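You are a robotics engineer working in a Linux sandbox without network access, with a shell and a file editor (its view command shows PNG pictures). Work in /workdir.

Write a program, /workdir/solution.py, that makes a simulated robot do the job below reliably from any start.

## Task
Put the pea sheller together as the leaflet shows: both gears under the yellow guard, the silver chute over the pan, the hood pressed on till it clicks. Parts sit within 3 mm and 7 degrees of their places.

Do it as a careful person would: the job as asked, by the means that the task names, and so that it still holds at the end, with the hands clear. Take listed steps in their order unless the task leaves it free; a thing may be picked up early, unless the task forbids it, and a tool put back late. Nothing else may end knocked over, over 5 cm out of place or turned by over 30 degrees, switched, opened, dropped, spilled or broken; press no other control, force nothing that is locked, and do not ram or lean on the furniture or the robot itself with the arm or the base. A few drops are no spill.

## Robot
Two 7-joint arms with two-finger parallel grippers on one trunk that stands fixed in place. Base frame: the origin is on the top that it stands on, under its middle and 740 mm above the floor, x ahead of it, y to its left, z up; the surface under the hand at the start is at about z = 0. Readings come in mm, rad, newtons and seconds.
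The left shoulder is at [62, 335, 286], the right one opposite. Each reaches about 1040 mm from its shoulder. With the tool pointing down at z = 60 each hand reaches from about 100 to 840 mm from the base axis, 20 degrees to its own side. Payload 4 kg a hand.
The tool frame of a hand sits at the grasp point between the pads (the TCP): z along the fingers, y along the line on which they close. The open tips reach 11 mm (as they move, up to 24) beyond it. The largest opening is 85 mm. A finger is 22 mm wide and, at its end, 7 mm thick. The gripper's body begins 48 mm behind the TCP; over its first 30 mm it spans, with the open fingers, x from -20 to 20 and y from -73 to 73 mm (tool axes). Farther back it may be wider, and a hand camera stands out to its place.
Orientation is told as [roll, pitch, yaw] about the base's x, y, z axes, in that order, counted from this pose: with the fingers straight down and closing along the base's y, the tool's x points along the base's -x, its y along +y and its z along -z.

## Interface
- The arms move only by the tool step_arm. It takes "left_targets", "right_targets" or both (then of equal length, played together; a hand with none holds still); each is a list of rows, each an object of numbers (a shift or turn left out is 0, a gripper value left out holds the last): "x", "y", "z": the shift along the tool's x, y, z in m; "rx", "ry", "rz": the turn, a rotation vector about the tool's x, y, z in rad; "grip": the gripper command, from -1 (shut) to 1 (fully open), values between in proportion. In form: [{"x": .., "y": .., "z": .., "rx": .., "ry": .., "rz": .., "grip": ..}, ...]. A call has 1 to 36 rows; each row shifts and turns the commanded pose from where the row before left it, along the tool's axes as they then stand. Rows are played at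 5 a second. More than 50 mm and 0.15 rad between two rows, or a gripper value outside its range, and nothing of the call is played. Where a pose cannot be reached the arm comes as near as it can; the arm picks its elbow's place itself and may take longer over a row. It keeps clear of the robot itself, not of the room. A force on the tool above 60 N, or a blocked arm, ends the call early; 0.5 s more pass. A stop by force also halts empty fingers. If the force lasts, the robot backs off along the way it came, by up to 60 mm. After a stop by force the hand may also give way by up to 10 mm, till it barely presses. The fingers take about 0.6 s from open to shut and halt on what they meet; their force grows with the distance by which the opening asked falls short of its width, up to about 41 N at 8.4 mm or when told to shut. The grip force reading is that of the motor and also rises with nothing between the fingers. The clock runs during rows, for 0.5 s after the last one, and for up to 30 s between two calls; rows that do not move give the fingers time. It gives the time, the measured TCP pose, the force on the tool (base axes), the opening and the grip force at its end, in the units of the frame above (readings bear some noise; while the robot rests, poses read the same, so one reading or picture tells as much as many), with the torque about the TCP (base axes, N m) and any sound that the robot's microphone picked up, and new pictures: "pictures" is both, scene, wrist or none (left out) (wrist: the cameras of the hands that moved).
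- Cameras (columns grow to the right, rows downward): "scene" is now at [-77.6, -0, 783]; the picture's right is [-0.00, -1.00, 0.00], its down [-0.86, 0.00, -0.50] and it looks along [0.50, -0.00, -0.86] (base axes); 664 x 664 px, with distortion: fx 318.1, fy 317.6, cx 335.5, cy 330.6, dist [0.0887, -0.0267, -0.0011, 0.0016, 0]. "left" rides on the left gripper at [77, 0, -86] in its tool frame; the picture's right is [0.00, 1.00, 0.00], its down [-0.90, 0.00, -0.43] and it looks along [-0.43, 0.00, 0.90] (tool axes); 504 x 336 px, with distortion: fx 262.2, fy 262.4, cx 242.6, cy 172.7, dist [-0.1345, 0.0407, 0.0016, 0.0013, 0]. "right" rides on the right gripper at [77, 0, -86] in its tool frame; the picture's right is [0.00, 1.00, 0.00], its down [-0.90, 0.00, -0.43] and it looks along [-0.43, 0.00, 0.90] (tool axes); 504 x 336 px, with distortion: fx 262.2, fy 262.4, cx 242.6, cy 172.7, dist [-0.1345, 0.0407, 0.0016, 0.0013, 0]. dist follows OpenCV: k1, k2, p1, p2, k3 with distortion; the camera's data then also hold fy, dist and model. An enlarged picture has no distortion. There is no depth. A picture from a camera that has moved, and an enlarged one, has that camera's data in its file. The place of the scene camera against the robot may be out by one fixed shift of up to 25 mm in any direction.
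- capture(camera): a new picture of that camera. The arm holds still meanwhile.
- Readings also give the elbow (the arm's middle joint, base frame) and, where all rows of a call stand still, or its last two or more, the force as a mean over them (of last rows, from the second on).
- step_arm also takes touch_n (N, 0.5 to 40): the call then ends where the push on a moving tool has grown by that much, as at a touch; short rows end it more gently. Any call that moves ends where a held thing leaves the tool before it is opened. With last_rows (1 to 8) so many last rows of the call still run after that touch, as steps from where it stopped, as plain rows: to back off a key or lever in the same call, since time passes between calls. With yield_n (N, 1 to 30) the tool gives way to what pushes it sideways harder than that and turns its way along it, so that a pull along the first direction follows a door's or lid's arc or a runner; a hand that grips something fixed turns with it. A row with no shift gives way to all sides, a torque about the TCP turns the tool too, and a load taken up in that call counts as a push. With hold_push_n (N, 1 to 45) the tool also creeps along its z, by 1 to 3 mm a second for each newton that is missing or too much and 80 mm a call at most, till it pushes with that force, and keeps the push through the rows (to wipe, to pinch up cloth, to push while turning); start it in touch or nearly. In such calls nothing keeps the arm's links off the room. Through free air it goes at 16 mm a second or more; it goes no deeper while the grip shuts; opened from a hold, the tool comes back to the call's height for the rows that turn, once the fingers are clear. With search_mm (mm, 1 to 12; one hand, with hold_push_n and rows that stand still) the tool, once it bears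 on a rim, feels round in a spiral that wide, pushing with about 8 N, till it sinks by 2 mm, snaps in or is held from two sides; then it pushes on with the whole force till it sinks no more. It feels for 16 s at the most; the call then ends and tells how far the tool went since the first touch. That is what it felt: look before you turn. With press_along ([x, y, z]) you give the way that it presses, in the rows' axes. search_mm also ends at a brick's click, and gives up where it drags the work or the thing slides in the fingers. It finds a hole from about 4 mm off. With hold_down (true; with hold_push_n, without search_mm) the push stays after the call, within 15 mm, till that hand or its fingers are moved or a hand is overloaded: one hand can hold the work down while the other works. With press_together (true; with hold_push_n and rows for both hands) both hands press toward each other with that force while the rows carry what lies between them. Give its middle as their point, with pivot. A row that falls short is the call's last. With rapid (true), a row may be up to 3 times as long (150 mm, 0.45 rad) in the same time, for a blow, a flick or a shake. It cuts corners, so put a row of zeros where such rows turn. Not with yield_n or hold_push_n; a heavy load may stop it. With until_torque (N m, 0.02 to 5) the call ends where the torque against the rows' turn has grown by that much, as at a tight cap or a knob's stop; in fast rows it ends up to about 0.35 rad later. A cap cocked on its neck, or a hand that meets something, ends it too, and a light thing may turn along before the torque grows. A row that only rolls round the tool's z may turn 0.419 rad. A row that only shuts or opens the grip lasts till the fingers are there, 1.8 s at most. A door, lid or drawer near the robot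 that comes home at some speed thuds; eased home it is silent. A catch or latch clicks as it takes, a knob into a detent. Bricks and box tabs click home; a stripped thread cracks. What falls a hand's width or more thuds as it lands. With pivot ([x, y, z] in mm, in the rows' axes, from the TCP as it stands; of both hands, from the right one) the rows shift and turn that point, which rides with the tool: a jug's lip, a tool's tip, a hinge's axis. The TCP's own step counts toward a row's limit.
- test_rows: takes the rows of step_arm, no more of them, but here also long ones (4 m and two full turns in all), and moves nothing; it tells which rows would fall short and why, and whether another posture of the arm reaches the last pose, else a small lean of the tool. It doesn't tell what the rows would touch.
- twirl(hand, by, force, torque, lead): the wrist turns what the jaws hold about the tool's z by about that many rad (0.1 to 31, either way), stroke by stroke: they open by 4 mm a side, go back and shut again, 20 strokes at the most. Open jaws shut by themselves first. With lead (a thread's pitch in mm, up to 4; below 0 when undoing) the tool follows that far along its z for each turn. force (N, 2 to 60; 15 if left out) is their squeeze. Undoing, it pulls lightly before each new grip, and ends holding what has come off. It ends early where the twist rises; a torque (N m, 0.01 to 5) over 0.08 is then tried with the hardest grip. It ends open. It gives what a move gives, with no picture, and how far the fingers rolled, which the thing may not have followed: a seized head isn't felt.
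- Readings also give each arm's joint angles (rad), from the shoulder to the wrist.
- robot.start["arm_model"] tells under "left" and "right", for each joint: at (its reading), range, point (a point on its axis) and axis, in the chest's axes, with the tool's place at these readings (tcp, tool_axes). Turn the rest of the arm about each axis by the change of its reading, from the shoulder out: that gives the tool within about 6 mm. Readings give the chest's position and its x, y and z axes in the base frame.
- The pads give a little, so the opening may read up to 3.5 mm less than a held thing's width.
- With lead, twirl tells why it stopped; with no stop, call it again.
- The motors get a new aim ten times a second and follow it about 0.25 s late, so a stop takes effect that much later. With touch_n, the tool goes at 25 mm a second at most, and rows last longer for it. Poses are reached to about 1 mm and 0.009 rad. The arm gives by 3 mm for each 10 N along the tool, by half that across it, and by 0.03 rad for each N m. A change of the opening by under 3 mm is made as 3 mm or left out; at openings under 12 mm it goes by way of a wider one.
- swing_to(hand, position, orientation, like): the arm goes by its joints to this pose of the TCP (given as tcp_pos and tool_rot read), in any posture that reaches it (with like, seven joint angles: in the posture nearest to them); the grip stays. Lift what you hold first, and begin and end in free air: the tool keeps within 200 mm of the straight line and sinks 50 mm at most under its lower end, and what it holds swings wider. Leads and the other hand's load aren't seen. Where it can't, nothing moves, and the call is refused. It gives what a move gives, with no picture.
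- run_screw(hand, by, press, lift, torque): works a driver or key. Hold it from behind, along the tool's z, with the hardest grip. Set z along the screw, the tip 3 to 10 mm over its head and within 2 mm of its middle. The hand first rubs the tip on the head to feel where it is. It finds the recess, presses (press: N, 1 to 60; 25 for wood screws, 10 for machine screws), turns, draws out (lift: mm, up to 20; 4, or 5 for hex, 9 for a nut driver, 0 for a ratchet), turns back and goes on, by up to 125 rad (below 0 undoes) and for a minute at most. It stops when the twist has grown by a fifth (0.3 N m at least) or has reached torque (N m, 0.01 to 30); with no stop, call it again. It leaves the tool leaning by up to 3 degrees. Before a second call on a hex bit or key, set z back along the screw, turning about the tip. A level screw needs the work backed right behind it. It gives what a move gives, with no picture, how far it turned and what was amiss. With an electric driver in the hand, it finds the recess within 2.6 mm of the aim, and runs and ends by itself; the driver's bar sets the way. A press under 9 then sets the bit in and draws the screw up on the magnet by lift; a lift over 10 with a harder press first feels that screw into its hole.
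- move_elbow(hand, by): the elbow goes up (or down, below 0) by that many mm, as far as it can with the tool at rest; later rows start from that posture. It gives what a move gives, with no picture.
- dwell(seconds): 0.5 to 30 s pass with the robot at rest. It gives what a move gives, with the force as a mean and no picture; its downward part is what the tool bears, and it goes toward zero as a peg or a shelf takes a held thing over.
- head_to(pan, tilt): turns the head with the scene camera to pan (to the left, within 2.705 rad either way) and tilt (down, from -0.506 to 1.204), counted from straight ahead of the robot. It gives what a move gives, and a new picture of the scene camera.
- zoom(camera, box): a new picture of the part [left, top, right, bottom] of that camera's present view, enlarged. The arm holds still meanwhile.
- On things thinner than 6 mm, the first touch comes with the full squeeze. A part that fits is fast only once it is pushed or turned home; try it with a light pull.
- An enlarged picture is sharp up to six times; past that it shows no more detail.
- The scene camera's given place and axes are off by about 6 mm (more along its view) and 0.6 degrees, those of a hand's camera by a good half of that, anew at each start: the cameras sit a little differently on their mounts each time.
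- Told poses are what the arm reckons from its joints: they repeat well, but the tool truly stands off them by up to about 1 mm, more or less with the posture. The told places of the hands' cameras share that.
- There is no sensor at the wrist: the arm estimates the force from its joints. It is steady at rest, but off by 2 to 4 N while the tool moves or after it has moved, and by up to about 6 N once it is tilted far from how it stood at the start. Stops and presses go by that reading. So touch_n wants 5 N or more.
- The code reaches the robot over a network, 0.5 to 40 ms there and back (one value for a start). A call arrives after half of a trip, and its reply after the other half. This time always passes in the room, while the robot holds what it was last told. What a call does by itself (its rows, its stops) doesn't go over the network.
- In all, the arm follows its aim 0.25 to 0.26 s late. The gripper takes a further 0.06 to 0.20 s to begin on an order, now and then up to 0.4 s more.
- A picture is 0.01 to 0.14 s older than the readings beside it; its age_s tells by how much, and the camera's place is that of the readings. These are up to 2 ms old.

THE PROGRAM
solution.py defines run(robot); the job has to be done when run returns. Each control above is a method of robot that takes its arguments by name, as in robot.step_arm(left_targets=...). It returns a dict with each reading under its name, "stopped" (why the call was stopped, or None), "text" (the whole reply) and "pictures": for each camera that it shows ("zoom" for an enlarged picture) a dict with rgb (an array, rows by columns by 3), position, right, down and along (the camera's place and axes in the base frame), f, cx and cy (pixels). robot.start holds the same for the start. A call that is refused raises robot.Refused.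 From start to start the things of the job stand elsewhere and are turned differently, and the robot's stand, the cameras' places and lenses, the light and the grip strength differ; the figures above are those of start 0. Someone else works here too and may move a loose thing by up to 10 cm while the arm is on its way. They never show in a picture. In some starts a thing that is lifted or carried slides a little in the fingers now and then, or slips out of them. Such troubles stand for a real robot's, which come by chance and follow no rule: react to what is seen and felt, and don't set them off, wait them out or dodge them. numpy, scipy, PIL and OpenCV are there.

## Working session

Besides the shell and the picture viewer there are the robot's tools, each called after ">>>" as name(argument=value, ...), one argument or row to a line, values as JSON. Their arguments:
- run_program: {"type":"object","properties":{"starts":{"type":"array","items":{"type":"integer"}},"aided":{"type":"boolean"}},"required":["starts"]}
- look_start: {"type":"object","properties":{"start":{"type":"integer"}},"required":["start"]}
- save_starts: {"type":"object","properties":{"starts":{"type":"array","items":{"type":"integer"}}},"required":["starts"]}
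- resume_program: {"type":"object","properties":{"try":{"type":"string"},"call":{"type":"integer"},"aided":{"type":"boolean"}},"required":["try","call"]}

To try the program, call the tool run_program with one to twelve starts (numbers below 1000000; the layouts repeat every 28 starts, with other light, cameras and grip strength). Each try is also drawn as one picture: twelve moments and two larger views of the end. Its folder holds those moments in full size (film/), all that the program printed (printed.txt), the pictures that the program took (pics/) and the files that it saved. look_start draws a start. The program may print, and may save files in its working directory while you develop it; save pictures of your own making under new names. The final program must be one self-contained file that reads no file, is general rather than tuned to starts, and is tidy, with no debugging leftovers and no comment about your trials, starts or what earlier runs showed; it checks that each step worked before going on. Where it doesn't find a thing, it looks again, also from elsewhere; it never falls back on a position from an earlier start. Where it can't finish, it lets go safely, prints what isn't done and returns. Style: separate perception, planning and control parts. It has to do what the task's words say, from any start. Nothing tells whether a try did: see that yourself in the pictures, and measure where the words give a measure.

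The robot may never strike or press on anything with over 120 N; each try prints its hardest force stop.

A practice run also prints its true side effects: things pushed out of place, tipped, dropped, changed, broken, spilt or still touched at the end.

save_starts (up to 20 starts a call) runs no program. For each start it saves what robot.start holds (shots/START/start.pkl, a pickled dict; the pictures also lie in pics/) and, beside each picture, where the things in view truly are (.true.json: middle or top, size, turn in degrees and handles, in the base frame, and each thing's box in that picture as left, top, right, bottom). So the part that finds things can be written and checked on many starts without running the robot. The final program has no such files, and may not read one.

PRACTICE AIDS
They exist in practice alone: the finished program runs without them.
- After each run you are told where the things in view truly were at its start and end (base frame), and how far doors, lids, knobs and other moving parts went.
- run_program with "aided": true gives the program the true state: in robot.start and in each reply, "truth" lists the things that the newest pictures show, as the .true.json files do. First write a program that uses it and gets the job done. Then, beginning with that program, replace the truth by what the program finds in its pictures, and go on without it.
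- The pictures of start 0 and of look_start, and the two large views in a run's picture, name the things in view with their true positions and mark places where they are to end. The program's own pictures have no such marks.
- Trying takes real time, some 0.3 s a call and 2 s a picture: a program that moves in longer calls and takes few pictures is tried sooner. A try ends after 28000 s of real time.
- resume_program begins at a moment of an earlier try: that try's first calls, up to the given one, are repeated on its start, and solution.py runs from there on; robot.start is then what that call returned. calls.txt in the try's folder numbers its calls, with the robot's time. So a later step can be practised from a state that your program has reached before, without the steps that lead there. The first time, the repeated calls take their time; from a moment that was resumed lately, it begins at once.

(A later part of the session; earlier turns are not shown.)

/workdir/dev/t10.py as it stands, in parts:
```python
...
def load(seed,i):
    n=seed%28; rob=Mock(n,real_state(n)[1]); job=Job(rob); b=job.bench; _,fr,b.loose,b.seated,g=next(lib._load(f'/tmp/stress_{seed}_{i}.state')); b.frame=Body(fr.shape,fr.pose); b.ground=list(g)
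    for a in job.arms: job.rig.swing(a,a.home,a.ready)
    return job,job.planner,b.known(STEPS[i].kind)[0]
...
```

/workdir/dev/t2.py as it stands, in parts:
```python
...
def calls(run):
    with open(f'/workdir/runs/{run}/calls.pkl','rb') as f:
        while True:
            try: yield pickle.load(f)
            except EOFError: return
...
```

>>> run_program(
  starts=[0,1,3,5,7,9,13,20],
  aided=true,
)

```text
start 0: the program ran to its end; ended at 966 s after 506 calls; force stops 0; side effects: none; picture: runs/033_start0/film.png
truly, at the start (base frame, mm): pea pan middle [522.0, -221.0, 17.0], turned 130.0 degrees; bronze bearing middle [198.0, 190.0, 7.0], turned -35.0 degrees; bronze bearing middle [215.0, -317.0, 7.0], turned 159.0 degrees; nylon bearing middle [217.0, -200.0, 13.0], turned 136.0 degrees; nylon bearing middle [443.0, 103.0, 13.0], turned -175.0 degrees; pressure block middle [282.0, 46.0, 10.0], turned -125.0 degrees; pressure block middle [401.0, -182.0, 10.0], turned 64.0 degrees; crank roller middle [782.0, -136.0, 11.0], turned -2.0 degrees; plain roller middle [730.0, 36.0, 16.0], turned 77.0 degrees; feed chute middle [309.0, 134.0, 23.0], turned 171.0 degrees; hull chute middle [278.0, -45.0, 18.0], turned 4.0 degrees; gear guard middle [129.0, -202.0, 38.0], turned -29.0 degrees; roller hood middle [921.0, 75.0, 16.0], turned 137.0 degrees
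truly, at the end (base frame, mm): pea pan middle [490.0, -98.0, 35.0], turned -179.0 degrees; bronze bearing middle [444.0, -30.0, 93.0], turned 0.0 degrees; bronze bearing middle [486.0, -88.0, 29.0], turned 134.0 degrees; nylon bearing middle [217.0, -200.0, 13.0], turned 136.0 degrees; nylon bearing middle [443.0, 103.0, 13.0], turned -175.0 degrees; pressure block middle [282.0, 46.0, 10.0], turned -125.0 degrees; pressure block middle [385.0, -216.0, 10.0], turned 120.0 degrees; crank roller middle [782.0, -136.0, 11.0], turned -2.0 degrees; plain roller middle [730.0, 36.0, 16.0], turned 77.0 degrees; feed chute middle [309.0, 134.0, 23.0], turned 171.0 degrees; hull chute middle [278.0, -45.0, 18.0], turned 4.0 degrees; gear guard middle [129.0, -202.0, 38.0], turned -29.0 degrees; roller hood middle [921.0, 75.0, 16.0], turned 137.0 degrees

start 1: the program ran to its end; ended at 1096 s after 614 calls; force stops 0; side effects: none; picture: runs/033_start1/film.png
truly, at the start (base frame, mm): pea pan middle [307.0, 151.0, 17.0], turned -75.0 degrees; bronze bearing middle [342.0, -256.0, 7.0], turned -114.0 degrees; bronze bearing middle [132.0, -28.0, 7.0], turned -97.0 degrees; nylon bearing middle [228.0, -53.0, 13.0], turned -55.0 degrees; nylon bearing middle [525.0, -154.0, 13.0], turned 42.0 degrees; pressure block middle [139.0, -80.0, 10.0], turned -132.0 degrees; pressure block middle [284.0, -212.0, 10.0], turned -53.0 degrees; crank roller middle [675.0, -226.0, 11.0], turned 9.0 degrees; plain roller middle [543.0, -40.0, 13.0], turned -113.0 degrees; feed chute middle [62.0, -175.0, 23.0], turned -11.0 degrees; hull chute middle [28.0, 128.0, 18.0], turned 117.0 degrees; gear guard middle [196.0, 30.0, 38.0], turned 116.0 degrees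; roller hood middle [851.0, -21.0, 16.0], turned 87.0 degrees; leaflet middle [621.0, 311.0, 133.0], turned 4.0 degrees
truly, at the end (base frame, mm): pea pan middle [390.0, -99.0, 35.0], turned 0.0 degrees; bronze bearing middle [344.0, -30.0, 93.0], turned 180.0 degrees; nylon bearing middle [344.0, -30.0, 113.0], turned 0.0 degrees; nylon bearing middle [436.0, -30.0, 113.0], turned 0.0 degrees; pressure block middle [344.0, -30.0, 137.0], turned -180.0 degrees; pressure block middle [395.0, -76.0, 32.0], turned -14.0 degrees; crank roller middle [407.0, -30.0, 74.0], turned 0.0 degrees; plain roller middle [383.0, -29.0, 126.0], turned 0.0 degrees; feed chute middle [62.0, -175.0, 23.0], turned -11.0 degrees; hull chute middle [28.0, 128.0, 18.0], turned 117.0 degrees; gear guard middle [196.0, 30.0, 38.0], turned 116.0 degrees; roller hood middle [851.0, -21.0, 16.0], turned 87.0 degrees

start 3: the program ran to its end; ended at 892 s after 511 calls; force stops 0; side effects: none; picture: runs/033_start3/film.png
truly, at the start (base frame, mm): pea pan middle [675.0, -165.0, 17.0], turned 97.0 degrees; bronze bearing middle [423.0, 131.0, 7.0], turned 151.0 degrees; bronze bearing middle [278.0, 9.0, 7.0], turned 29.0 degrees; nylon bearing middle [510.0, 76.0, 13.0], turned -46.0 degrees; nylon bearing middle [267.0, -318.0, 13.0], turned -114.0 degrees; pressure block middle [452.0, -199.0, 10.0], turned -91.0 degrees; pressure block middle [352.0, 62.0, 10.0], turned -141.0 degrees; crank roller middle [841.0, -93.0, 11.0], turned 0.0 degrees; plain roller middle [809.0, 91.0, 13.0], turned 113.0 degrees; feed chute middle [69.0, -125.0, 23.0], turned -179.0 degrees; hull chute middle [355.0, -241.0, 18.0], turned -12.0 degrees; gear guard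 middle [135.0, -37.0, 38.0], turned -149.0 degrees; roller hood middle [935.0, 45.0, 16.0], turned -18.0 degrees
truly, at the end (base frame, mm): pea pan middle [491.0, -98.0, 35.0], turned -180.0 degrees; bronze bearing middle [444.0, -30.0, 93.0], turned 180.0 degrees; bronze bearing middle [536.0, -30.0, 93.0], turned 0.0 degrees; nylon bearing middle [444.0, -30.0, 113.0], turned 0.0 degrees; nylon bearing middle [536.0, -30.0, 113.0], turned 180.0 degrees; pressure block middle [536.0, -30.0, 137.0], turned -179.0 degrees; pressure block middle [444.0, -30.0, 137.0], turned -180.0 degrees; crank roller middle [506.0, -30.0, 74.0], turned 0.0 degrees; plain roller middle [481.0, -31.0, 126.0], turned 0.0 degrees; feed chute middle [59.0, -127.0, 23.0], turned -177.0 degrees; hull chute middle [355.0, -241.0, 18.0], turned -12.0 degrees; gear guard middle [135.0, -37.0, 38.0], turned -149.0 degrees; roller hood middle [935.0, 45.0, 16.0], turned -18.0 degrees

start 5: the program ran to its end; ended at 742 s after 405 calls; force stops 0; side effects: none; picture: runs/033_start5/film.png
truly, at the start (base frame, mm): pea pan middle [521.0, -265.0, 17.0], turned -128.0 degrees; bronze bearing middle [326.0, 176.0, 7.0], turned 47.0 degrees; bronze bearing middle [309.0, 7.0, 7.0], turned -179.0 degrees; nylon bearing middle [516.0, 135.0, 13.0], turned 1.0 degrees; nylon bearing middle [225.0, -106.0, 13.0], turned -125.0 degrees; pressure block middle [569.0, 162.0, 10.0], turned -13.0 degrees; pressure block middle [178.0, 30.0, 10.0], turned -19.0 degrees; crank roller middle [845.0, -247.0, 11.0], turned 18.0 degrees; plain roller middle [756.0, 79.0, 13.0], turned 155.0 degrees; feed chute middle [357.0, -233.0, 23.0], turned 105.0 degrees; hull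 chute middle [172.0, 175.0, 18.0], turned 22.0 degrees; gear guard middle [397.0, 66.0, 38.0], turned 67.0 degrees; roller hood middle [909.0, -11.0, 16.0], turned 32.0 degrees
truly, at the end (base frame, mm): pea pan middle [491.0, -98.0, 35.0], turned 180.0 degrees; bronze bearing middle [536.0, -30.0, 93.0], turned -180.0 degrees; bronze bearing middle [444.0, -29.0, 93.0], turned 180.0 degrees; nylon bearing middle [444.0, -30.0, 113.0], turned 0.0 degrees; nylon bearing middle [536.0, -30.0, 113.0], turned -180.0 degrees; pressure block middle [536.0, -30.0, 137.0], turned 0.0 degrees; pressure block middle [444.0, -30.0, 137.0], turned 0.0 degrees; crank roller middle [507.0, -30.0, 74.0], turned 0.0 degrees; plain roller middle [481.0, -31.0, 126.0], turned 0.0 degrees; feed chute middle [357.0, -233.0, 23.0], turned 105.0 degrees; hull chute middle [172.0, 175.0, 18.0], turned 22.0 degrees; gear guard middle [397.0, 66.0, 38.0], turned 67.0 degrees; roller hood middle [909.0, -11.0, 16.0], turned 32.0 degrees

start 7: the program ran to its end; ended at 822 s after 440 calls; force stops 1, the hardest at 63 N; side effects: none; picture: runs/033_start7/film.png
truly, at the start (base frame, mm): pea pan middle [459.0, -239.0, 17.0], turned 3.0 degrees; bronze bearing middle [353.0, 21.0, 7.0], turned 75.0 degrees; bronze bearing middle [237.0, 30.0, 7.0], turned 88.0 degrees; nylon bearing middle [285.0, 247.0, 13.0], turned -132.0 degrees; nylon bearing middle [456.0, -52.0, 13.0], turned 139.0 degrees; pressure block middle [319.0, 169.0, 10.0], turned 77.0 degrees; pressure block middle [388.0, 164.0, 10.0], turned -54.0 degrees; crank roller middle [216.0, -404.0, 11.0], turned -81.0 degrees; plain roller middle [383.0, -395.0, 18.0], turned -173.0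 degrees; feed chute middle [106.0, 210.0, 23.0], turned -54.0 degrees; hull chute middle [388.0, 240.0, 18.0], turned -174.0 degrees; gear guard middle [522.0, 92.0, 38.0], turned 10.0 degrees; roller hood middle [466.0, -504.0, 16.0], turned -84.0 degrees; roller rest middle [324.0, -381.0, 14.0], turned -86.0 degrees
truly, at the end (base frame, mm): pea pan middle [251.0, -140.0, 35.0], turned 90.0 degrees; bronze bearing middle [320.0, -186.0, 93.0], turned -90.0 degrees; bronze bearing middle [320.0, -94.0, 93.0], turned 90.0 degrees; nylon bearing middle [320.0, -186.0, 113.0], turned -90.0 degrees; nylon bearing middle [320.0, -94.0, 113.0], turned 90.0 degrees; pressure block middle [320.0, -94.0, 137.0], turned 90.0 degrees; pressure block middle [320.0, -186.0, 137.0], turned -91.0 degrees; crank roller middle [320.0, -158.0, 74.0], turned -90.0 degrees; plain roller middle [320.0, -131.0, 126.0], turned -90.0 degrees; feed chute middle [106.0, 210.0, 23.0], turned -54.0 degrees; hull chute middle [388.0, 240.0, 18.0], turned -174.0 degrees; gear guard middle [522.0, 92.0, 38.0], turned 10.0 degrees; roller hood middle [466.0, -504.0, 16.0], turned -84.0 degrees

start 9: the program ran to its end; ended at 557 s after 361 calls; force stops 0; side effects: none; picture: runs/033_start9/film.png
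truly, at the start (base frame, mm): pea pan middle [741.0, 96.0, 17.0], turned -28.0 degrees; bronze bearing middle [453.0, 159.0, 7.0], turned 157.0 degrees; bronze bearing middle [285.0, -84.0, 7.0], turned -90.0 degrees; nylon bearing middle [307.0, 184.0, 13.0], turned 15.0 degrees; nylon bearing middle [341.0, 32.0, 13.0], turned 7.0 degrees; pressure block middle [141.0, 132.0, 10.0], turned 62.0 degrees; pressure block middle [324.0, -19.0, 10.0], turned -131.0 degrees; crank roller middle [772.0, -251.0, 11.0], turned -27.0 degrees; plain roller middle [642.0, -25.0, 13.0], turned -95.0 degrees; feed chute middle [200.0, -112.0, 23.0], turned 105.0 degrees; hull chute middle [179.0, 33.0, 18.0], turned -98.0 degrees; gear guard middle [379.0, -176.0, 38.0], turned -59.0 degrees; roller hood middle [893.0, -41.0, 16.0], turned -55.0 degrees
truly, at the end (base frame, mm): pea pan middle [491.0, -98.0, 35.0], turned 0.0 degrees; bronze bearing middle [444.0, -30.0, 93.0], turned 180.0 degrees; bronze bearing middle [536.0, -30.0, 93.0], turned 0.0 degrees; nylon bearing middle [536.0, -30.0, 113.0], turned 0.0 degrees; nylon bearing middle [444.0, -30.0, 113.0], turned 0.0 degrees; pressure block middle [536.0, -29.0, 137.0], turned 0.0 degrees; pressure block middle [444.0, -30.0, 137.0], turned 180.0 degrees; crank roller middle [508.0, -30.0, 74.0], turned 0.0 degrees; plain roller middle [483.0, -30.0, 126.0], turned 0.0 degrees; feed chute middle [200.0, -112.0, 23.0], turned 105.0 degrees; hull chute middle [179.0, 33.0, 18.0], turned -98.0 degrees; gear guard middle [379.0, -176.0, 38.0], turned -59.0 degrees; roller hood middle [893.0, -41.0, 16.0], turned -55.0 degrees

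start 13: the program ran to its end; ended at 855 s after 490 calls; force stops 0; side effects: none; picture: runs/033_start13/film.png
truly, at the start (base frame, mm): pea pan middle [488.0, -283.0, 17.0], turned -7.0 degrees; bronze bearing middle [48.0, -98.0, 7.0], turned -29.0 degrees; bronze bearing middle [536.0, -193.0, 7.0], turned -155.0 degrees; nylon bearing middle [284.0, -197.0, 13.0], turned 60.0 degrees; nylon bearing middle [157.0, 111.0, 13.0], turned 63.0 degrees; pressure block middle [191.0, 50.0, 10.0], turned 41.0 degrees; pressure block middle [396.0, 76.0, 10.0], turned -70.0 degrees; crank roller middle [778.0, -226.0, 11.0], turned 24.0 degrees; plain roller middle [720.0, 89.0, 13.0], turned -153.0 degrees; feed chute middle [182.0, -276.0, 23.0], turned -1.0 degrees; hull chute middle [444.0, 155.0, 18.0], turned -12.0 degrees; gear guard middle [373.0, -240.0, 38.0], turned -34.0 degrees; roller hood middle [863.0, 22.0, 16.0], turned 139.0 degrees; roller rest middle [690.0, -10.0, 14.0], turned 0.0 degrees; leaflet middle [781.0, 275.0, 133.0], turned 3.0 degrees
truly, at the end (base frame, mm): pea pan middle [441.0, -98.0, 35.0], turned 0.0 degrees; bronze bearing middle [486.0, -30.0, 93.0], turned 180.0 degrees; nylon bearing middle [486.0, -30.0, 113.0], turned 0.0 degrees; pressure block middle [394.0, -30.0, 137.0], turned 0.0 degrees; pressure block middle [486.0, -30.0, 137.0], turned 0.0 degrees; crank roller middle [457.0, -30.0, 74.0], turned 0.0 degrees; plain roller middle [432.0, -30.0, 126.0], turned 0.0 degrees; feed chute middle [182.0, -276.0, 23.0], turned -1.0 degrees; hull chute middle [444.0, 155.0, 18.0], turned -12.0 degrees; gear guard middle [373.0, -240.0, 38.0], turned -34.0 degrees; roller hood middle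 [863.0, 22.0, 16.0], turned 139.0 degrees

start 20: the program ran to its end; ended at 664 s after 383 calls; force stops 0; side effects: none; picture: runs/033_start20/film.png
truly, at the start (base frame, mm): pea pan middle [457.0, -77.0, 17.0], turned -113.0 degrees; bronze bearing middle [27.0, 206.0, 7.0], turned 60.0 degrees; bronze bearing middle [254.0, 109.0, 7.0], turned 123.0 degrees; nylon bearing middle [106.0, -209.0, 13.0], turned -35.0 degrees; nylon bearing middle [135.0, 164.0, 13.0], turned -47.0 degrees; pressure block middle [276.0, 334.0, 10.0], turned 101.0 degrees; pressure block middle [109.0, 35.0, 10.0], turned -83.0 degrees; crank roller middle [178.0, -404.0, 11.0], turned -94.0 degrees; plain roller middle [71.0, -118.0, 13.0], turned 38.0 degrees; feed chute middle [299.0, 218.0, 23.0], turned -22.0 degrees; hull chute middle [453.0, 60.0, 18.0], turned -129.0 degrees; gear guard middle [489.0, 196.0, 38.0], turned -39.0 degrees; roller hood middle [386.0, -349.0, 16.0], turned 125.0 degrees; leaflet middle [568.0, -384.0, 133.0], turned -87.0 degrees; roller rest middle [290.0, -340.0, 14.0], turned -90.0 degrees
truly, at the end (base frame, mm): pea pan middle [202.0, -90.0, 35.0], turned -90.0 degrees; bronze bearing middle [270.0, -136.0, 93.0], turned 90.0 degrees; nylon bearing middle [270.0, -136.0, 113.0], turned -90.0 degrees; pressure block middle [270.0, -136.0, 137.0], turned 90.0 degrees; pressure block middle [270.0, -44.0, 137.0], turned -90.0 degrees; crank roller middle [270.0, -107.0, 74.0], turned -90.0 degrees; plain roller middle [270.0, -82.0, 126.0], turned -90.0 degrees; feed chute middle [299.0, 218.0, 23.0], turned -22.0 degrees; hull chute middle [453.0, 60.0, 18.0], turned -129.0 degrees; gear guard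 middle [489.0, 196.0, 38.0], turned -39.0 degrees; roller hood middle [386.0, -349.0, 16.0], turned 125.0 degrees
```

```bash
cd /workdir; python dev/sum.py 033 short | cut -c1-1300; grep -h "DRAG\|dragged" runs/033*/log.txt
```

```text
0: [PROVOKED bronze [-18. -58. 199.]]@92 [bronze bearing slipped]@93 [haul bronze 4 0.44 0.62 at [-46. 5. 96.]]@117 [home pea 0.87/0.85 0.7 0.01]@117 [PROVOKED bronze [-22. -64. 199.]]@135 [bronze bearing slipped]@136 [haul bronze 4 0.78 0.70 at [ -4. -58. 29.]]@160 [home pea 0.85/0.67 0.8 0.01]@160 inspect@167 face@167 pre:r11* inspect@188 face@188 [haul bronze 4 0.80 0.85 at [-1. -1. 30.]]@217 [home pea 0.81/0.73 1.2 0.02]@217 [there is no way to take bronze bearing.]@217 inspect@224 face@224 [haul bronze 4 0.81 0.86 at [-0. -0. 30.]]@252 [home pea 0.87/0.73 1.0 0.01]@252 [there is no way to take bronze bearing.]@252 inspect@259 face@259 [haul bronze 4 0.80 0.85 at [-0. -0. 30.]]@287 [home pea 0.84/0.73 1.0 0.01]@287 [there is no way to take bronze bearing.]@287 inspect@294 face@294 [haul bronze 4 0.82 0.85 at [-1. -0. 30.]]@324 [home pea 0.85/0.72 0.9 0.02]@324 [there is no way to take bronze bearing.]@324 inspect@331 face@331 [haul bronze 4 0.83 0.86 at [-1. -0. 30.]]@359 [home pea 0.84/0.73 1.1 0.01]@359 [there is no way to take bronze bearing.]@359 inspect@366 face@366 [haul bronze 4 0.77 0.87 at [ 0. -0. 30.]]@396 [home pea 0.82/0.73 0.8 0.01]@396 [there is no way to take bronze bearing.]@396 inspect@403 face@403 [haul bronze 4 0.79 0.85 at [-1. -0. 30.]]@431 [home pea 0.8
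1: [PROVOKED pressu [ 8. -46. 205.]]@201 [pressure block slipped]@202 [haul pressu 4 0.79 0.88 at [ 5. -46. 32.]]@226 [home pea 0.87/0.84 0.8 0.01]@226 inspect@233 face@233 [haul pressu 4 0.84 0.90 at [-0. -0. 32.]]@261 [home pea 0.87/0.75 0.9 0.01]@261 [there is no way to take pressure block.]@261 inspect@268 face@268 [haul pressu 4 0.81 0.89 at [-0. -0. 32.]]@296 [home pea 0.85/0.79 0.9 0.01]@296 [there is no way to take pressure block.]@296 inspect@303 face@303 [haul pressu 4 0.80 0.89 at [-0. -0. 32.]]@331 [home pea 0.85/0.78 1.0 0.01]@331 [there is no way to take pressure block.]@331 inspect@338 face@338 [haul pressu 4 0.78 0.91 at [-0. 0. 32.]]@366 [home pea 0.84/0.76 0.8 0.01]@366 [there is no way to take pressure block.]@366 inspect@373 face@373 [haul pressu 4 0.84 0.89 at [ 0. -0. 32.]]@401 [home pea 0.90/0.79 0.8 0.01]@401 [there is no way to take pressure block.]@401 inspect@408 face@408 [haul pressu 4 0.83 0.89 at [ 0. -0. 32.]]@436 [home pea 0.86/0.78 0.9 0.01]@436 [there is no way to take pressure block.]@436 inspect@443 face@443 [haul pressu 4 0.84 0.89 at [-0. -0. 32.]]@471 [home pea 0.88/0.79 0.8 0.01]@471 [there is no way to take pressure block.]@471 inspect@478 face@478 [haul pressu 4 0.81 0.89 at [-0. -0. 32.]]@506 [home pea 0.84/0.78 0.8 0.01]@506 [there is n
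3: [fingers did not close on bronze bearing.]@71 bro:l0*p1 [PROVOKED bronze [-42. -4. 199.]]@122 [bronze bearing slipped]@123 [haul bronze 4 0.38 0.61 at [-48. -0. 104.]]@147 [home pea 0.88/0.86 0.6 0.01]@147 [haul bronze 4 0.39 0.62 at [-46. 0. 101.]]@178 [home pea 0.83/0.66 0.8 0.01]@178 bro:r11*p2 bro:l33*p1 [PROVOKED bronze [-35. -11. 199.]]@235 [bronze bearing slipped]@236 [haul bronze 4 0.66 0.28 at [-46. -0. 94.]]@260 [home pea 0.81/0.60 0.8 0.01]@260 inspect@267 face@267 [haul bronze 4 0.35 0.68 at [ -1. -5. 106.]]@295 [home pea 0.86/0.80 0.8 0.01]@295 [there is no way to take bronze bearing.]@295 [haul bronze 4 0.39 0.54 at [-46. 4. 106.]]@326 [home pea 0.85/0.61 0.7 0.01]@326 bro:l33*p1 cra:r22* pla:l33* DONE cpu 367 sim891.5
5: [PROVOKED bronze [ -6. 51. 199.]]@92 [bronze bearing slipped]@93 [haul bronze 4 0.77 0.83 at [-12. 19. 25.]]@117 [home pea 0.83/0.82 0.8 0.02]@117 inspect@124 face@124 inspect@136 face@136 bro:l22* way_out@164 bro:r33* [PROVOKED bronze [-20. 29. 199.]]@191 [bronze bearing slipped]@192 [haul bronze 3 0.65 0.81 at [-2. 3. 27.]]@210 [home pea 0.83/0.59 0.8 0.01]@210 way_out@210 way_back@211 inspect@217 face@217 inspect@233 face@233 bro:l1*p1 cra:r22* DONE cpu 223 sim741.9
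7: [fingers did not close on bronze bearing.]@71 [PROVOKED bronze [ 17. 57. 199.]]@105 [bronze bearing slipped]@106 [haul bronze 4 0.50 0.28 at [-3. 44. 58.]]@130 [home pea 0.85/0.76 0.8 0.02]@130 [haul bronze 4 0.40 0.63 at [ -2. 43. 104.]]@161 [home pea 0.83/0.72 1.0 0.01]@161 bro:r11*p1 [PROVOKED bronze [ -1. 8. 199.]]@195 [bronze bearing slipped]@196 [haul bronze 4 0.74 0.92 at [ 5. -12. 25.]]@220 [home pea 0.82/0.73 0.6 0.02]@220 inspect@227 face@227 { the force on the tool passed its limit at 63 N (t}@234 [left hand fell short of where it was sent.]@234x2 inspect@243 face@243 inspect@255 face@255 bro:l11* bro:r44*x2 DONE cpu 392 sim821.8
9: [PROVOKED bronze [-30. -16. 199.]]@95 [bronze bearing slipped]@96 [haul bronze 4 0.41 0.69 at [-42. 0. 109.]]@120 [home pea 0.83/0.59 0.9 0.01]@120 [PROVOKED bronze [ 31. 34. 199.]]@138 [bronze bearing slipped]@139 [haul bronze 4 0.68 0.57 at [-15. 131. 10.]]@163 [home pea 0.82/0.82 1.1 0.01]@163 bro:l33*p1 [bronze bearing slipped]@198 [haul bronze 4 0.74 0.86 at [ -1. 128. 9.]]@222 [home pea 0.79/0.59 1.5 0.02]@222 DONE cpu 161 sim557.0
13: [crank roller slipped]@110 [PROVOKED nylon [-14. -50. 211.]]@168 [nylon bearing slipped]@169 [haul nylon 4 0.35 0.38 at [-16. -92. 17.]]@193 [home pea 0.88/0.82 1.3 0.01]@193 [haul nylon 4 0.68 0.75 at [ 93. -175. 11.]]@224 [home pea 0.81/0.56 0.7 0.02]@224 nyl:r22*p1 [nylon bearing slipped]@235 [haul nylon 4 0.38 0.42 at [-19. -95. 20.]]@267 [home pea 0.77/0.55 0.9 0.02]@267 nyl:r33*p1 [PROVOKED pressu [ 10. 43. 205.]]@355 [pressure block slipped]@356 [haul pressu 4 0.64 0.32 at [-75. 16. 81.]]@380 [home pea 0.86/0.79 1.2 0.01]@380 inspect@387 face@387 [haul pressu 4 0.46 0.37 at [ 32. -16. 136.]]@415 [home pea 0.83/0.68 0.8 0.01]@415 [pressure block is not where it was seen.]@415 [haul pressu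 4 0.69 0.46 at [18. 16. 29.]]@446 [home pea 0.79/0.51 1.1 0.01]@446 inspect@446 face@446 inspect@464 face@464 DONE cpu 350 sim855.1
20: [PROVOKED bronze [-46. 22. 201.]]@96 [bronze bearing slipped]@97 [haul bronze 4 0.75 0.63 at [-68. 13. 29.]]@121 [home pea 0.79/0.76 0.3 0.02]@121 inspect@128 face@128 inspect@141 face@141 [haul bronze 4 0.81 0.96 at [-1. 13. 29.]]@169 [home pea 0.82/0.60 0.6 0.01]@169 [bronze bearing is not where it was seen.]@169 bro:l0*p1 [PROVOKED bronze [-15. 4. 199.]]@203 [bronze bearing slipped]@204 [haul bronze 4 0.75 0.75 at [ 62. -13. 25.]]@228 [home pea 0.84/0.78 0.5 0.01]@228 cra:r33*p2 DONE cpu 208 sim664.2
 759.6 #454 drag PRINT DRAG right lean 40 stroke [-46.  46.  -0.] from [17. 17. 28.]
 822.5 #469    drag PRINT dragged to [-24.  57.  29.]
 215.0 #133 drag PRINT DRAG left lean 3 stroke [ -0. -25.   0.] from [-68.  13.  29.]
 197.0 #129 drag PRINT DRAG left lean 23 stroke [ 0. 45.  0.] from [-11.  19.  25.]
 253.9 #143    drag PRINT dragged to [-11.  64.  25.]
 403.0 #222 drag PRINT DRAG right lean 40 stroke [ 0. 60.  0.] from [-1.  2. 27.]
 470.8 #240    drag PRINT dragged to [-1. 62. 26.]
 375.3 #232 drag PRINT DRAG left lean 40 stroke [60. -0. -0.] from [  5. -12.  25.]
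 430.6 #248 drag PRINT DRAG left lean 40 stroke [60. -0. -0.] from [  5. -12.  25.]
 480.4 #259    drag PRINT dragged to [ 65. -13.  25.]
```

```bash
cd /workdir; grep -n "#22[7-9]\|#23[0-9]\|#24[0-9]\|#25[0-9]" runs/033_start7/log.txt | cut -c1-260; python - <<'EOF'
import pickle,numpy as np
np.set_printoptions(precision=2,suppress=True,linewidth=200)
f=open('/workdir/runs/033_start7/calls.pkl','rb')
while True:
    try: n,name,kw,r=pickle.load(f)
    except EOFError: break
    if 232<=n<=237 and name=='step_arm':
        rows=kw.get('left_targets',[]); print(n,len(rows),r['stopped'],r['left_tcp_pos'],r['left_tool_rot'],r['left_joint angles'],r['left_force'],r['left_elbow'])
EOF
```

```text
167: 360.8 #227    overview None
168: 360.8 #227    locate_near frame 0.77 shown 0.88 at [ 294.34 -140.16   73.39]  moved 0.1
169: 360.8 #227    discover_leaflet [ 658.32 -399.78   -0.  ] -1.46 
170: 360.8 #227    discover missing {}
171: 360.8 #227    discover missing {}
172: 360.8 #227 inspect 
173: 360.8 #227 face 
174: 375.3 #229    travel left True to [ 344.33 -158.21  146.4 ] off [ 0.17 -0.59 -0.3 ] 0.1 w 85.0
175: 375.3 #230    locate astray 0.91 shown 1.00 moved 0.6
176: 375.3 #232 drag PRINT DRAG left lean 40 stroke [60. -0. -0.] from [  5. -12.  25.]
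177: 411.2 #234    STOP stopped in row 20 (left hand): the force on the tool passed its limit at 63 N (the readings are from after the stop); the commanded pose is now the measured one [('left_force', [9.0, 7.8, 15.5])]
178: 411.2 #234    EXTRA {'stops so far': '1, the hardest at 63 N', 'stopped in row 20 (left hand)': 'the force on the tool passed its limit at 63 N (the readings are from after the stop); the commanded pose is now the measured one'}
179: 411.2 #234    travel left False to [ 394.5  -149.83   61.32] off [-33.7  -47.37 102.68] 10.2 w 0.0
180: 411.2 #234 PRINT Setback: the left hand fell short of where it was sent.
181: 411.2 #234 recover 
182: 411.2 #234 survey 
183: 414.8 #236    EXTRA {'stops so far': '1, the hardest at 63 N'}
184: 414.8 #236    travel left False to [409.21  89.6  522.  ] off [-3.71 -8.3  -5.7 ] 1.4 w 0.0
185: 414.8 #236 PRINT Setback: the left hand fell short of where it was sent.
186: 414.8 #236 recover 
187: 414.8 #236 survey 
188: 415.8 #238    EXTRA {'stops so far': '1, the hardest at 63 N'}
189: 415.8 #238    travel left True to [409.21  89.6  522.  ] off [-0.11 -0.1  -0.2 ] 0.1 w 0.0
190: 415.8 #238 swing left [ 0.52  0.1  -0.09  1.1   0.02  1.65  1.56]
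191: 417.6 #239    EXTRA {'stops so far': '1, the hardest at 63 N'}
192: 417.6 #239    swing [ 0.1   0.1   0.01  1.1  -0.    1.65  1.57]
193: 417.6 #243    overview None
194: 417.6 #243    locate_near frame 0.77 shown 0.88 at [ 294.37 -140.24   73.35]  moved 0.0
195: 417.6 #243    discover_leaflet [ 658.26 -399.82   -0.  ] -1.46 
196: 417.6 #243    discover missing {}
197: 417.6 #243    discover missing {}
198: 417.6 #243 inspect 
199: 417.6 #243 face 
200: 430.6 #245    EXTRA {'stops so far': '1, the hardest at 63 N'}
201: 430.6 #245    travel left True to [ 303.2  -146.48  147.44] off [ 0.3   0.48 -0.54] 0.1 w 0.0
202: 430.6 #246    locate astray 0.71 shown 1.00 moved 0.1
203: 430.6 #248 drag PRINT DRAG left lean 40 stroke [60. -0. -0.] from [  5. -12.  25.]
204: 458.1 #249    EXTRA {'stops so far': '1, the hardest at 63 N'}
205: 463.8 #250    EXTRA {'stops so far': '1, the hardest at 63 N'}
206: 463.8 #250    travel left True to [ 394.51 -149.83   61.32] off [-0.01 -0.47  0.28] 0.2 w 0.0
207: 465.7 #251    EXTRA {'stops so far': '1, the hardest at 63 N'}
208: 465.7 #251    travel left True to [ 334.51 -149.82   61.34] off [0.19 0.02 0.16] 0.3 w 0.0
209: 467.8 #252    STOP stopped in row 8 (left hand): the force on the tool changed by as much as was asked; the commanded pose now lies on the row's line, as far along as the tool got [('left_force', [-0.9, 1.5, 2.0])]
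210: 467.8 #252    EXTRA {'stops so far': '1, the hardest at 63 N', 'stopped in row 8 (left hand)': "the force on the tool changed by as much as was asked; the commanded pose now lies on the row's line, as far along as the tool got"}
211: 467.8 #252    feel False off [ 0.49 -0.18  6.66] F [-0.9  1.5  2. ]
212: 468.6 #253    EXTRA {'stops so far': '1, the hardest at 63 N'}
213: 471.5 #254    EXTRA {'stops so far': '1, the hardest at 63 N'}
214: 471.5 #254    feel True off [ 0.09 -1.08  2.17] F [-2.4  2.1  5.4]
215: 472.8 #255    EXTRA {'stops so far': '1, the hardest at 63 N'}
216: 472.8 #255    travel left True to [ 394.51 -149.83   61.32] off [ 0.59  0.13 -0.72] 0.1 w 0.0
217: 472.8 #255 inspect 
218: 472.8 #255 face 
219: 480.4 #257    EXTRA {'stops so far': '1, the hardest at 63 N'}
220: 480.4 #257    travel left True to [ 372.6  -135.55  145.58] off [-0.5   0.15 -0.98] 0.2 w 0.0
221: 480.4 #258    locate astray 0.93 shown 1.00 moved 0.7
222: 480.4 #259    locate_near nylon bearing 0.76 shown 1.00 at [455.96 -52.55  13.5 ] err [-0.04 -0.55  0.5 ] yaw 0.2 tilt 0.0/0 moved 0.5
223: 480.4 #259    drag PRINT dragged to [ 65. -13.  25.]
233 1 None [339.3, -186.1, 154.3] [-0.061, 0.319, -0.3] [0.81, 0.991, -0.384, 0.86, 0.056, 1.52, 2.365] [-7.9, -32.5, 6.9] [306.1, 80.0, 517.8]
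234 24 stopped in row 20 (left hand): the force on the tool passed its limit at 63 N (the readings are from after the stop); the commanded pose is now the measured one [360.8, -197.2, 164.0] [0.754, 0.14, 1.74] [0.682, 1.133, -0.192, 0.703, -0.499, 1.677, 0.7] [9.0, 7.8, 15.5] [359.0, 95.0, 465.0]
236 15 None [405.5, 81.3, 516.3] [-0.274, -0.008, 0.957] [0.545, 0.117, -0.106, 1.096, 0.03, 1.656, 1.545] [1.9, -0.2, -0.2] [104.0, 310.1, 703.9]
```

```bash
cd /workdir; grep -n "#13[0-9]\|#14[0-9]\|#16[0-9]" runs/033_start20/log.txt | cut -c1-220; grep -n "#45[4-9]\|#46[0-9]" runs/033_start13/log.txt | cut -c1-220; ls runs/033_start7/film
```

```text
105: 215.0 #130    travel left True to [209.51 -97.57 151.74] off [ 0.28  0.64 -0.44] 0.2 w 26.4
106: 215.0 #131    locate astray 0.93 shown 1.00 moved 0.6
107: 215.0 #133 drag PRINT DRAG left lean 3 stroke [ -0. -25.   0.] from [-68.  13.  29.]
108: 251.0 #136    travel left True to [ 202.5  -102.98   66.54] off [ 0.59 -0.35  0.16] 0.3 w 0.0
109: 252.3 #137    travel left True to [202.55 -77.98  66.53] off [-0.26  0.05  0.17] 0.2 w 0.0
110: 254.2 #138    STOP stopped in row 7 (left hand): the force on the tool changed by as much as was asked; the commanded pose now lies on the row's line, as far along as the tool got [('left_force', [-1.7, 0.1, 3.5])]
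111: 254.2 #138    EXTRA {'stopped in row 7 (left hand)': "the force on the tool changed by as much as was asked; the commanded pose now lies on the row's line, as far along as the tool got"}
112: 254.2 #138    feel False off [ 0.14 -0.75  8.37] F [-1.7  0.1  3.5]
113: 256.4 #140    feel True off [-0.53  0.57  0.83] F [-1.3  0.1  3.2]
114: 257.5 #141    travel left True to [ 202.5  -102.98   66.54] off [ 0.19 -0.15 -0.64] 0.5 w 0.0
115: 257.5 #141 inspect 
116: 257.5 #141 face 
117: 259.5 #143    travel left True to [195.19 -81.57 151.19] off [0.2  0.24 0.11] 0.2 w 0.0
118: 259.5 #144    locate astray 0.34 shown 1.00 moved 5.5
119: 259.5 #144 hunt 
120: 271.0 #147    travel left True to [161.13 -63.89 222.51] off [0.66 0.46 0.69] 0.3 w 0.0
123: 280.3 #165    travel left True to [ 232.34 -122.3   227.13] off [0.05 0.97 0.87] 0.5 w 0.0
124: 280.3 #169 PRINT haul bronze 4 0.81 shown 0.96 at [-1. 13. 29.] err [0.69 0.04 0.04] yaw -0.4 tilt 0.1/0
125: 280.3 #169 PRINT home pea  0.82/0.60 0.6 0.01
126: 280.3 #169 PRINT Setback: the bronze bearing is not where it was seen.
127: 280.3 #169 recover 
128: 280.3 #169 survey 
357: 759.6 #454    test: right hand would fall short: row 4, 5, 6, 7, 8 (row 4: the arm would meet the other arm; short by 139.0 mm and 0.524 rad; another posture of the arm r
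358: 759.6 #454 drag PRINT DRAG right lean 40 stroke [-46.  46.  -0.] from [17. 17. 28.]
359: 794.2 #456    travel left True to [409.04  89.49 521.91] off [-0.53  0.34  0.99] 0.2 w 10.5
360: 794.2 #456 swing left [ 0.32  0.11 -0.34  1.09  0.05  1.65  1.53]
361: 796.4 #457    swing [ 0.02  0.1  -0.1   1.1   0.02  1.65  1.55]
362: 803.0 #459    travel right True to [411.88  43.43  67.64] off [-0.2  -0.08 -0.64] 0.2 w 0.0
363: 805.1 #460    travel right True to [457.81  -2.56  67.67] off [ 0.46 -0.2  -0.37] 0.1 w 0.0
364: 807.4 #461    STOP stopped in row 8 (right hand): the force on the tool changed by as much as was asked; the commanded pose now lies on the row's line, as far along as the tool got [('right_force', [-2.4, -1.1, -1.4
365: 807.4 #461    EXTRA {'stopped in row 8 (right hand)': "the force on the tool changed by as much as was asked; the commanded pose now lies on the row's line, as far along as the tool got"}
366: 807.4 #461    feel False off [-0.04  0.4   5.73] F [-2.4 -1.1 -1.4]
367: 811.2 #463    feel True off [ 1.44 -0.09  0.13] F [-2.3 -1.3  2.6]
368: 812.3 #464    travel right True to [411.88  43.43  67.64] off [ 0.1  -0.08 -2.54] 0.1 w 0.0
369: 812.3 #464 inspect 
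370: 812.3 #464 face 
371: 822.5 #467    travel right True to [427.3   47.47 147.69] off [-0.22 -0.33 -0.39] 0.4 w 0.0
372: 822.5 #468    locate astray 0.93 shown 1.00 moved 7.0
373: 822.5 #469    drag PRINT dragged to [-24.  57.  29.]
00_0s.png
01_29s.png
02_54s.png
03_95s.png
04_119s.png
05_153s.png
06_218s.png
07_308s.png
08_406s.png
09_554s.png
10_684s.png
11_822s.png
```

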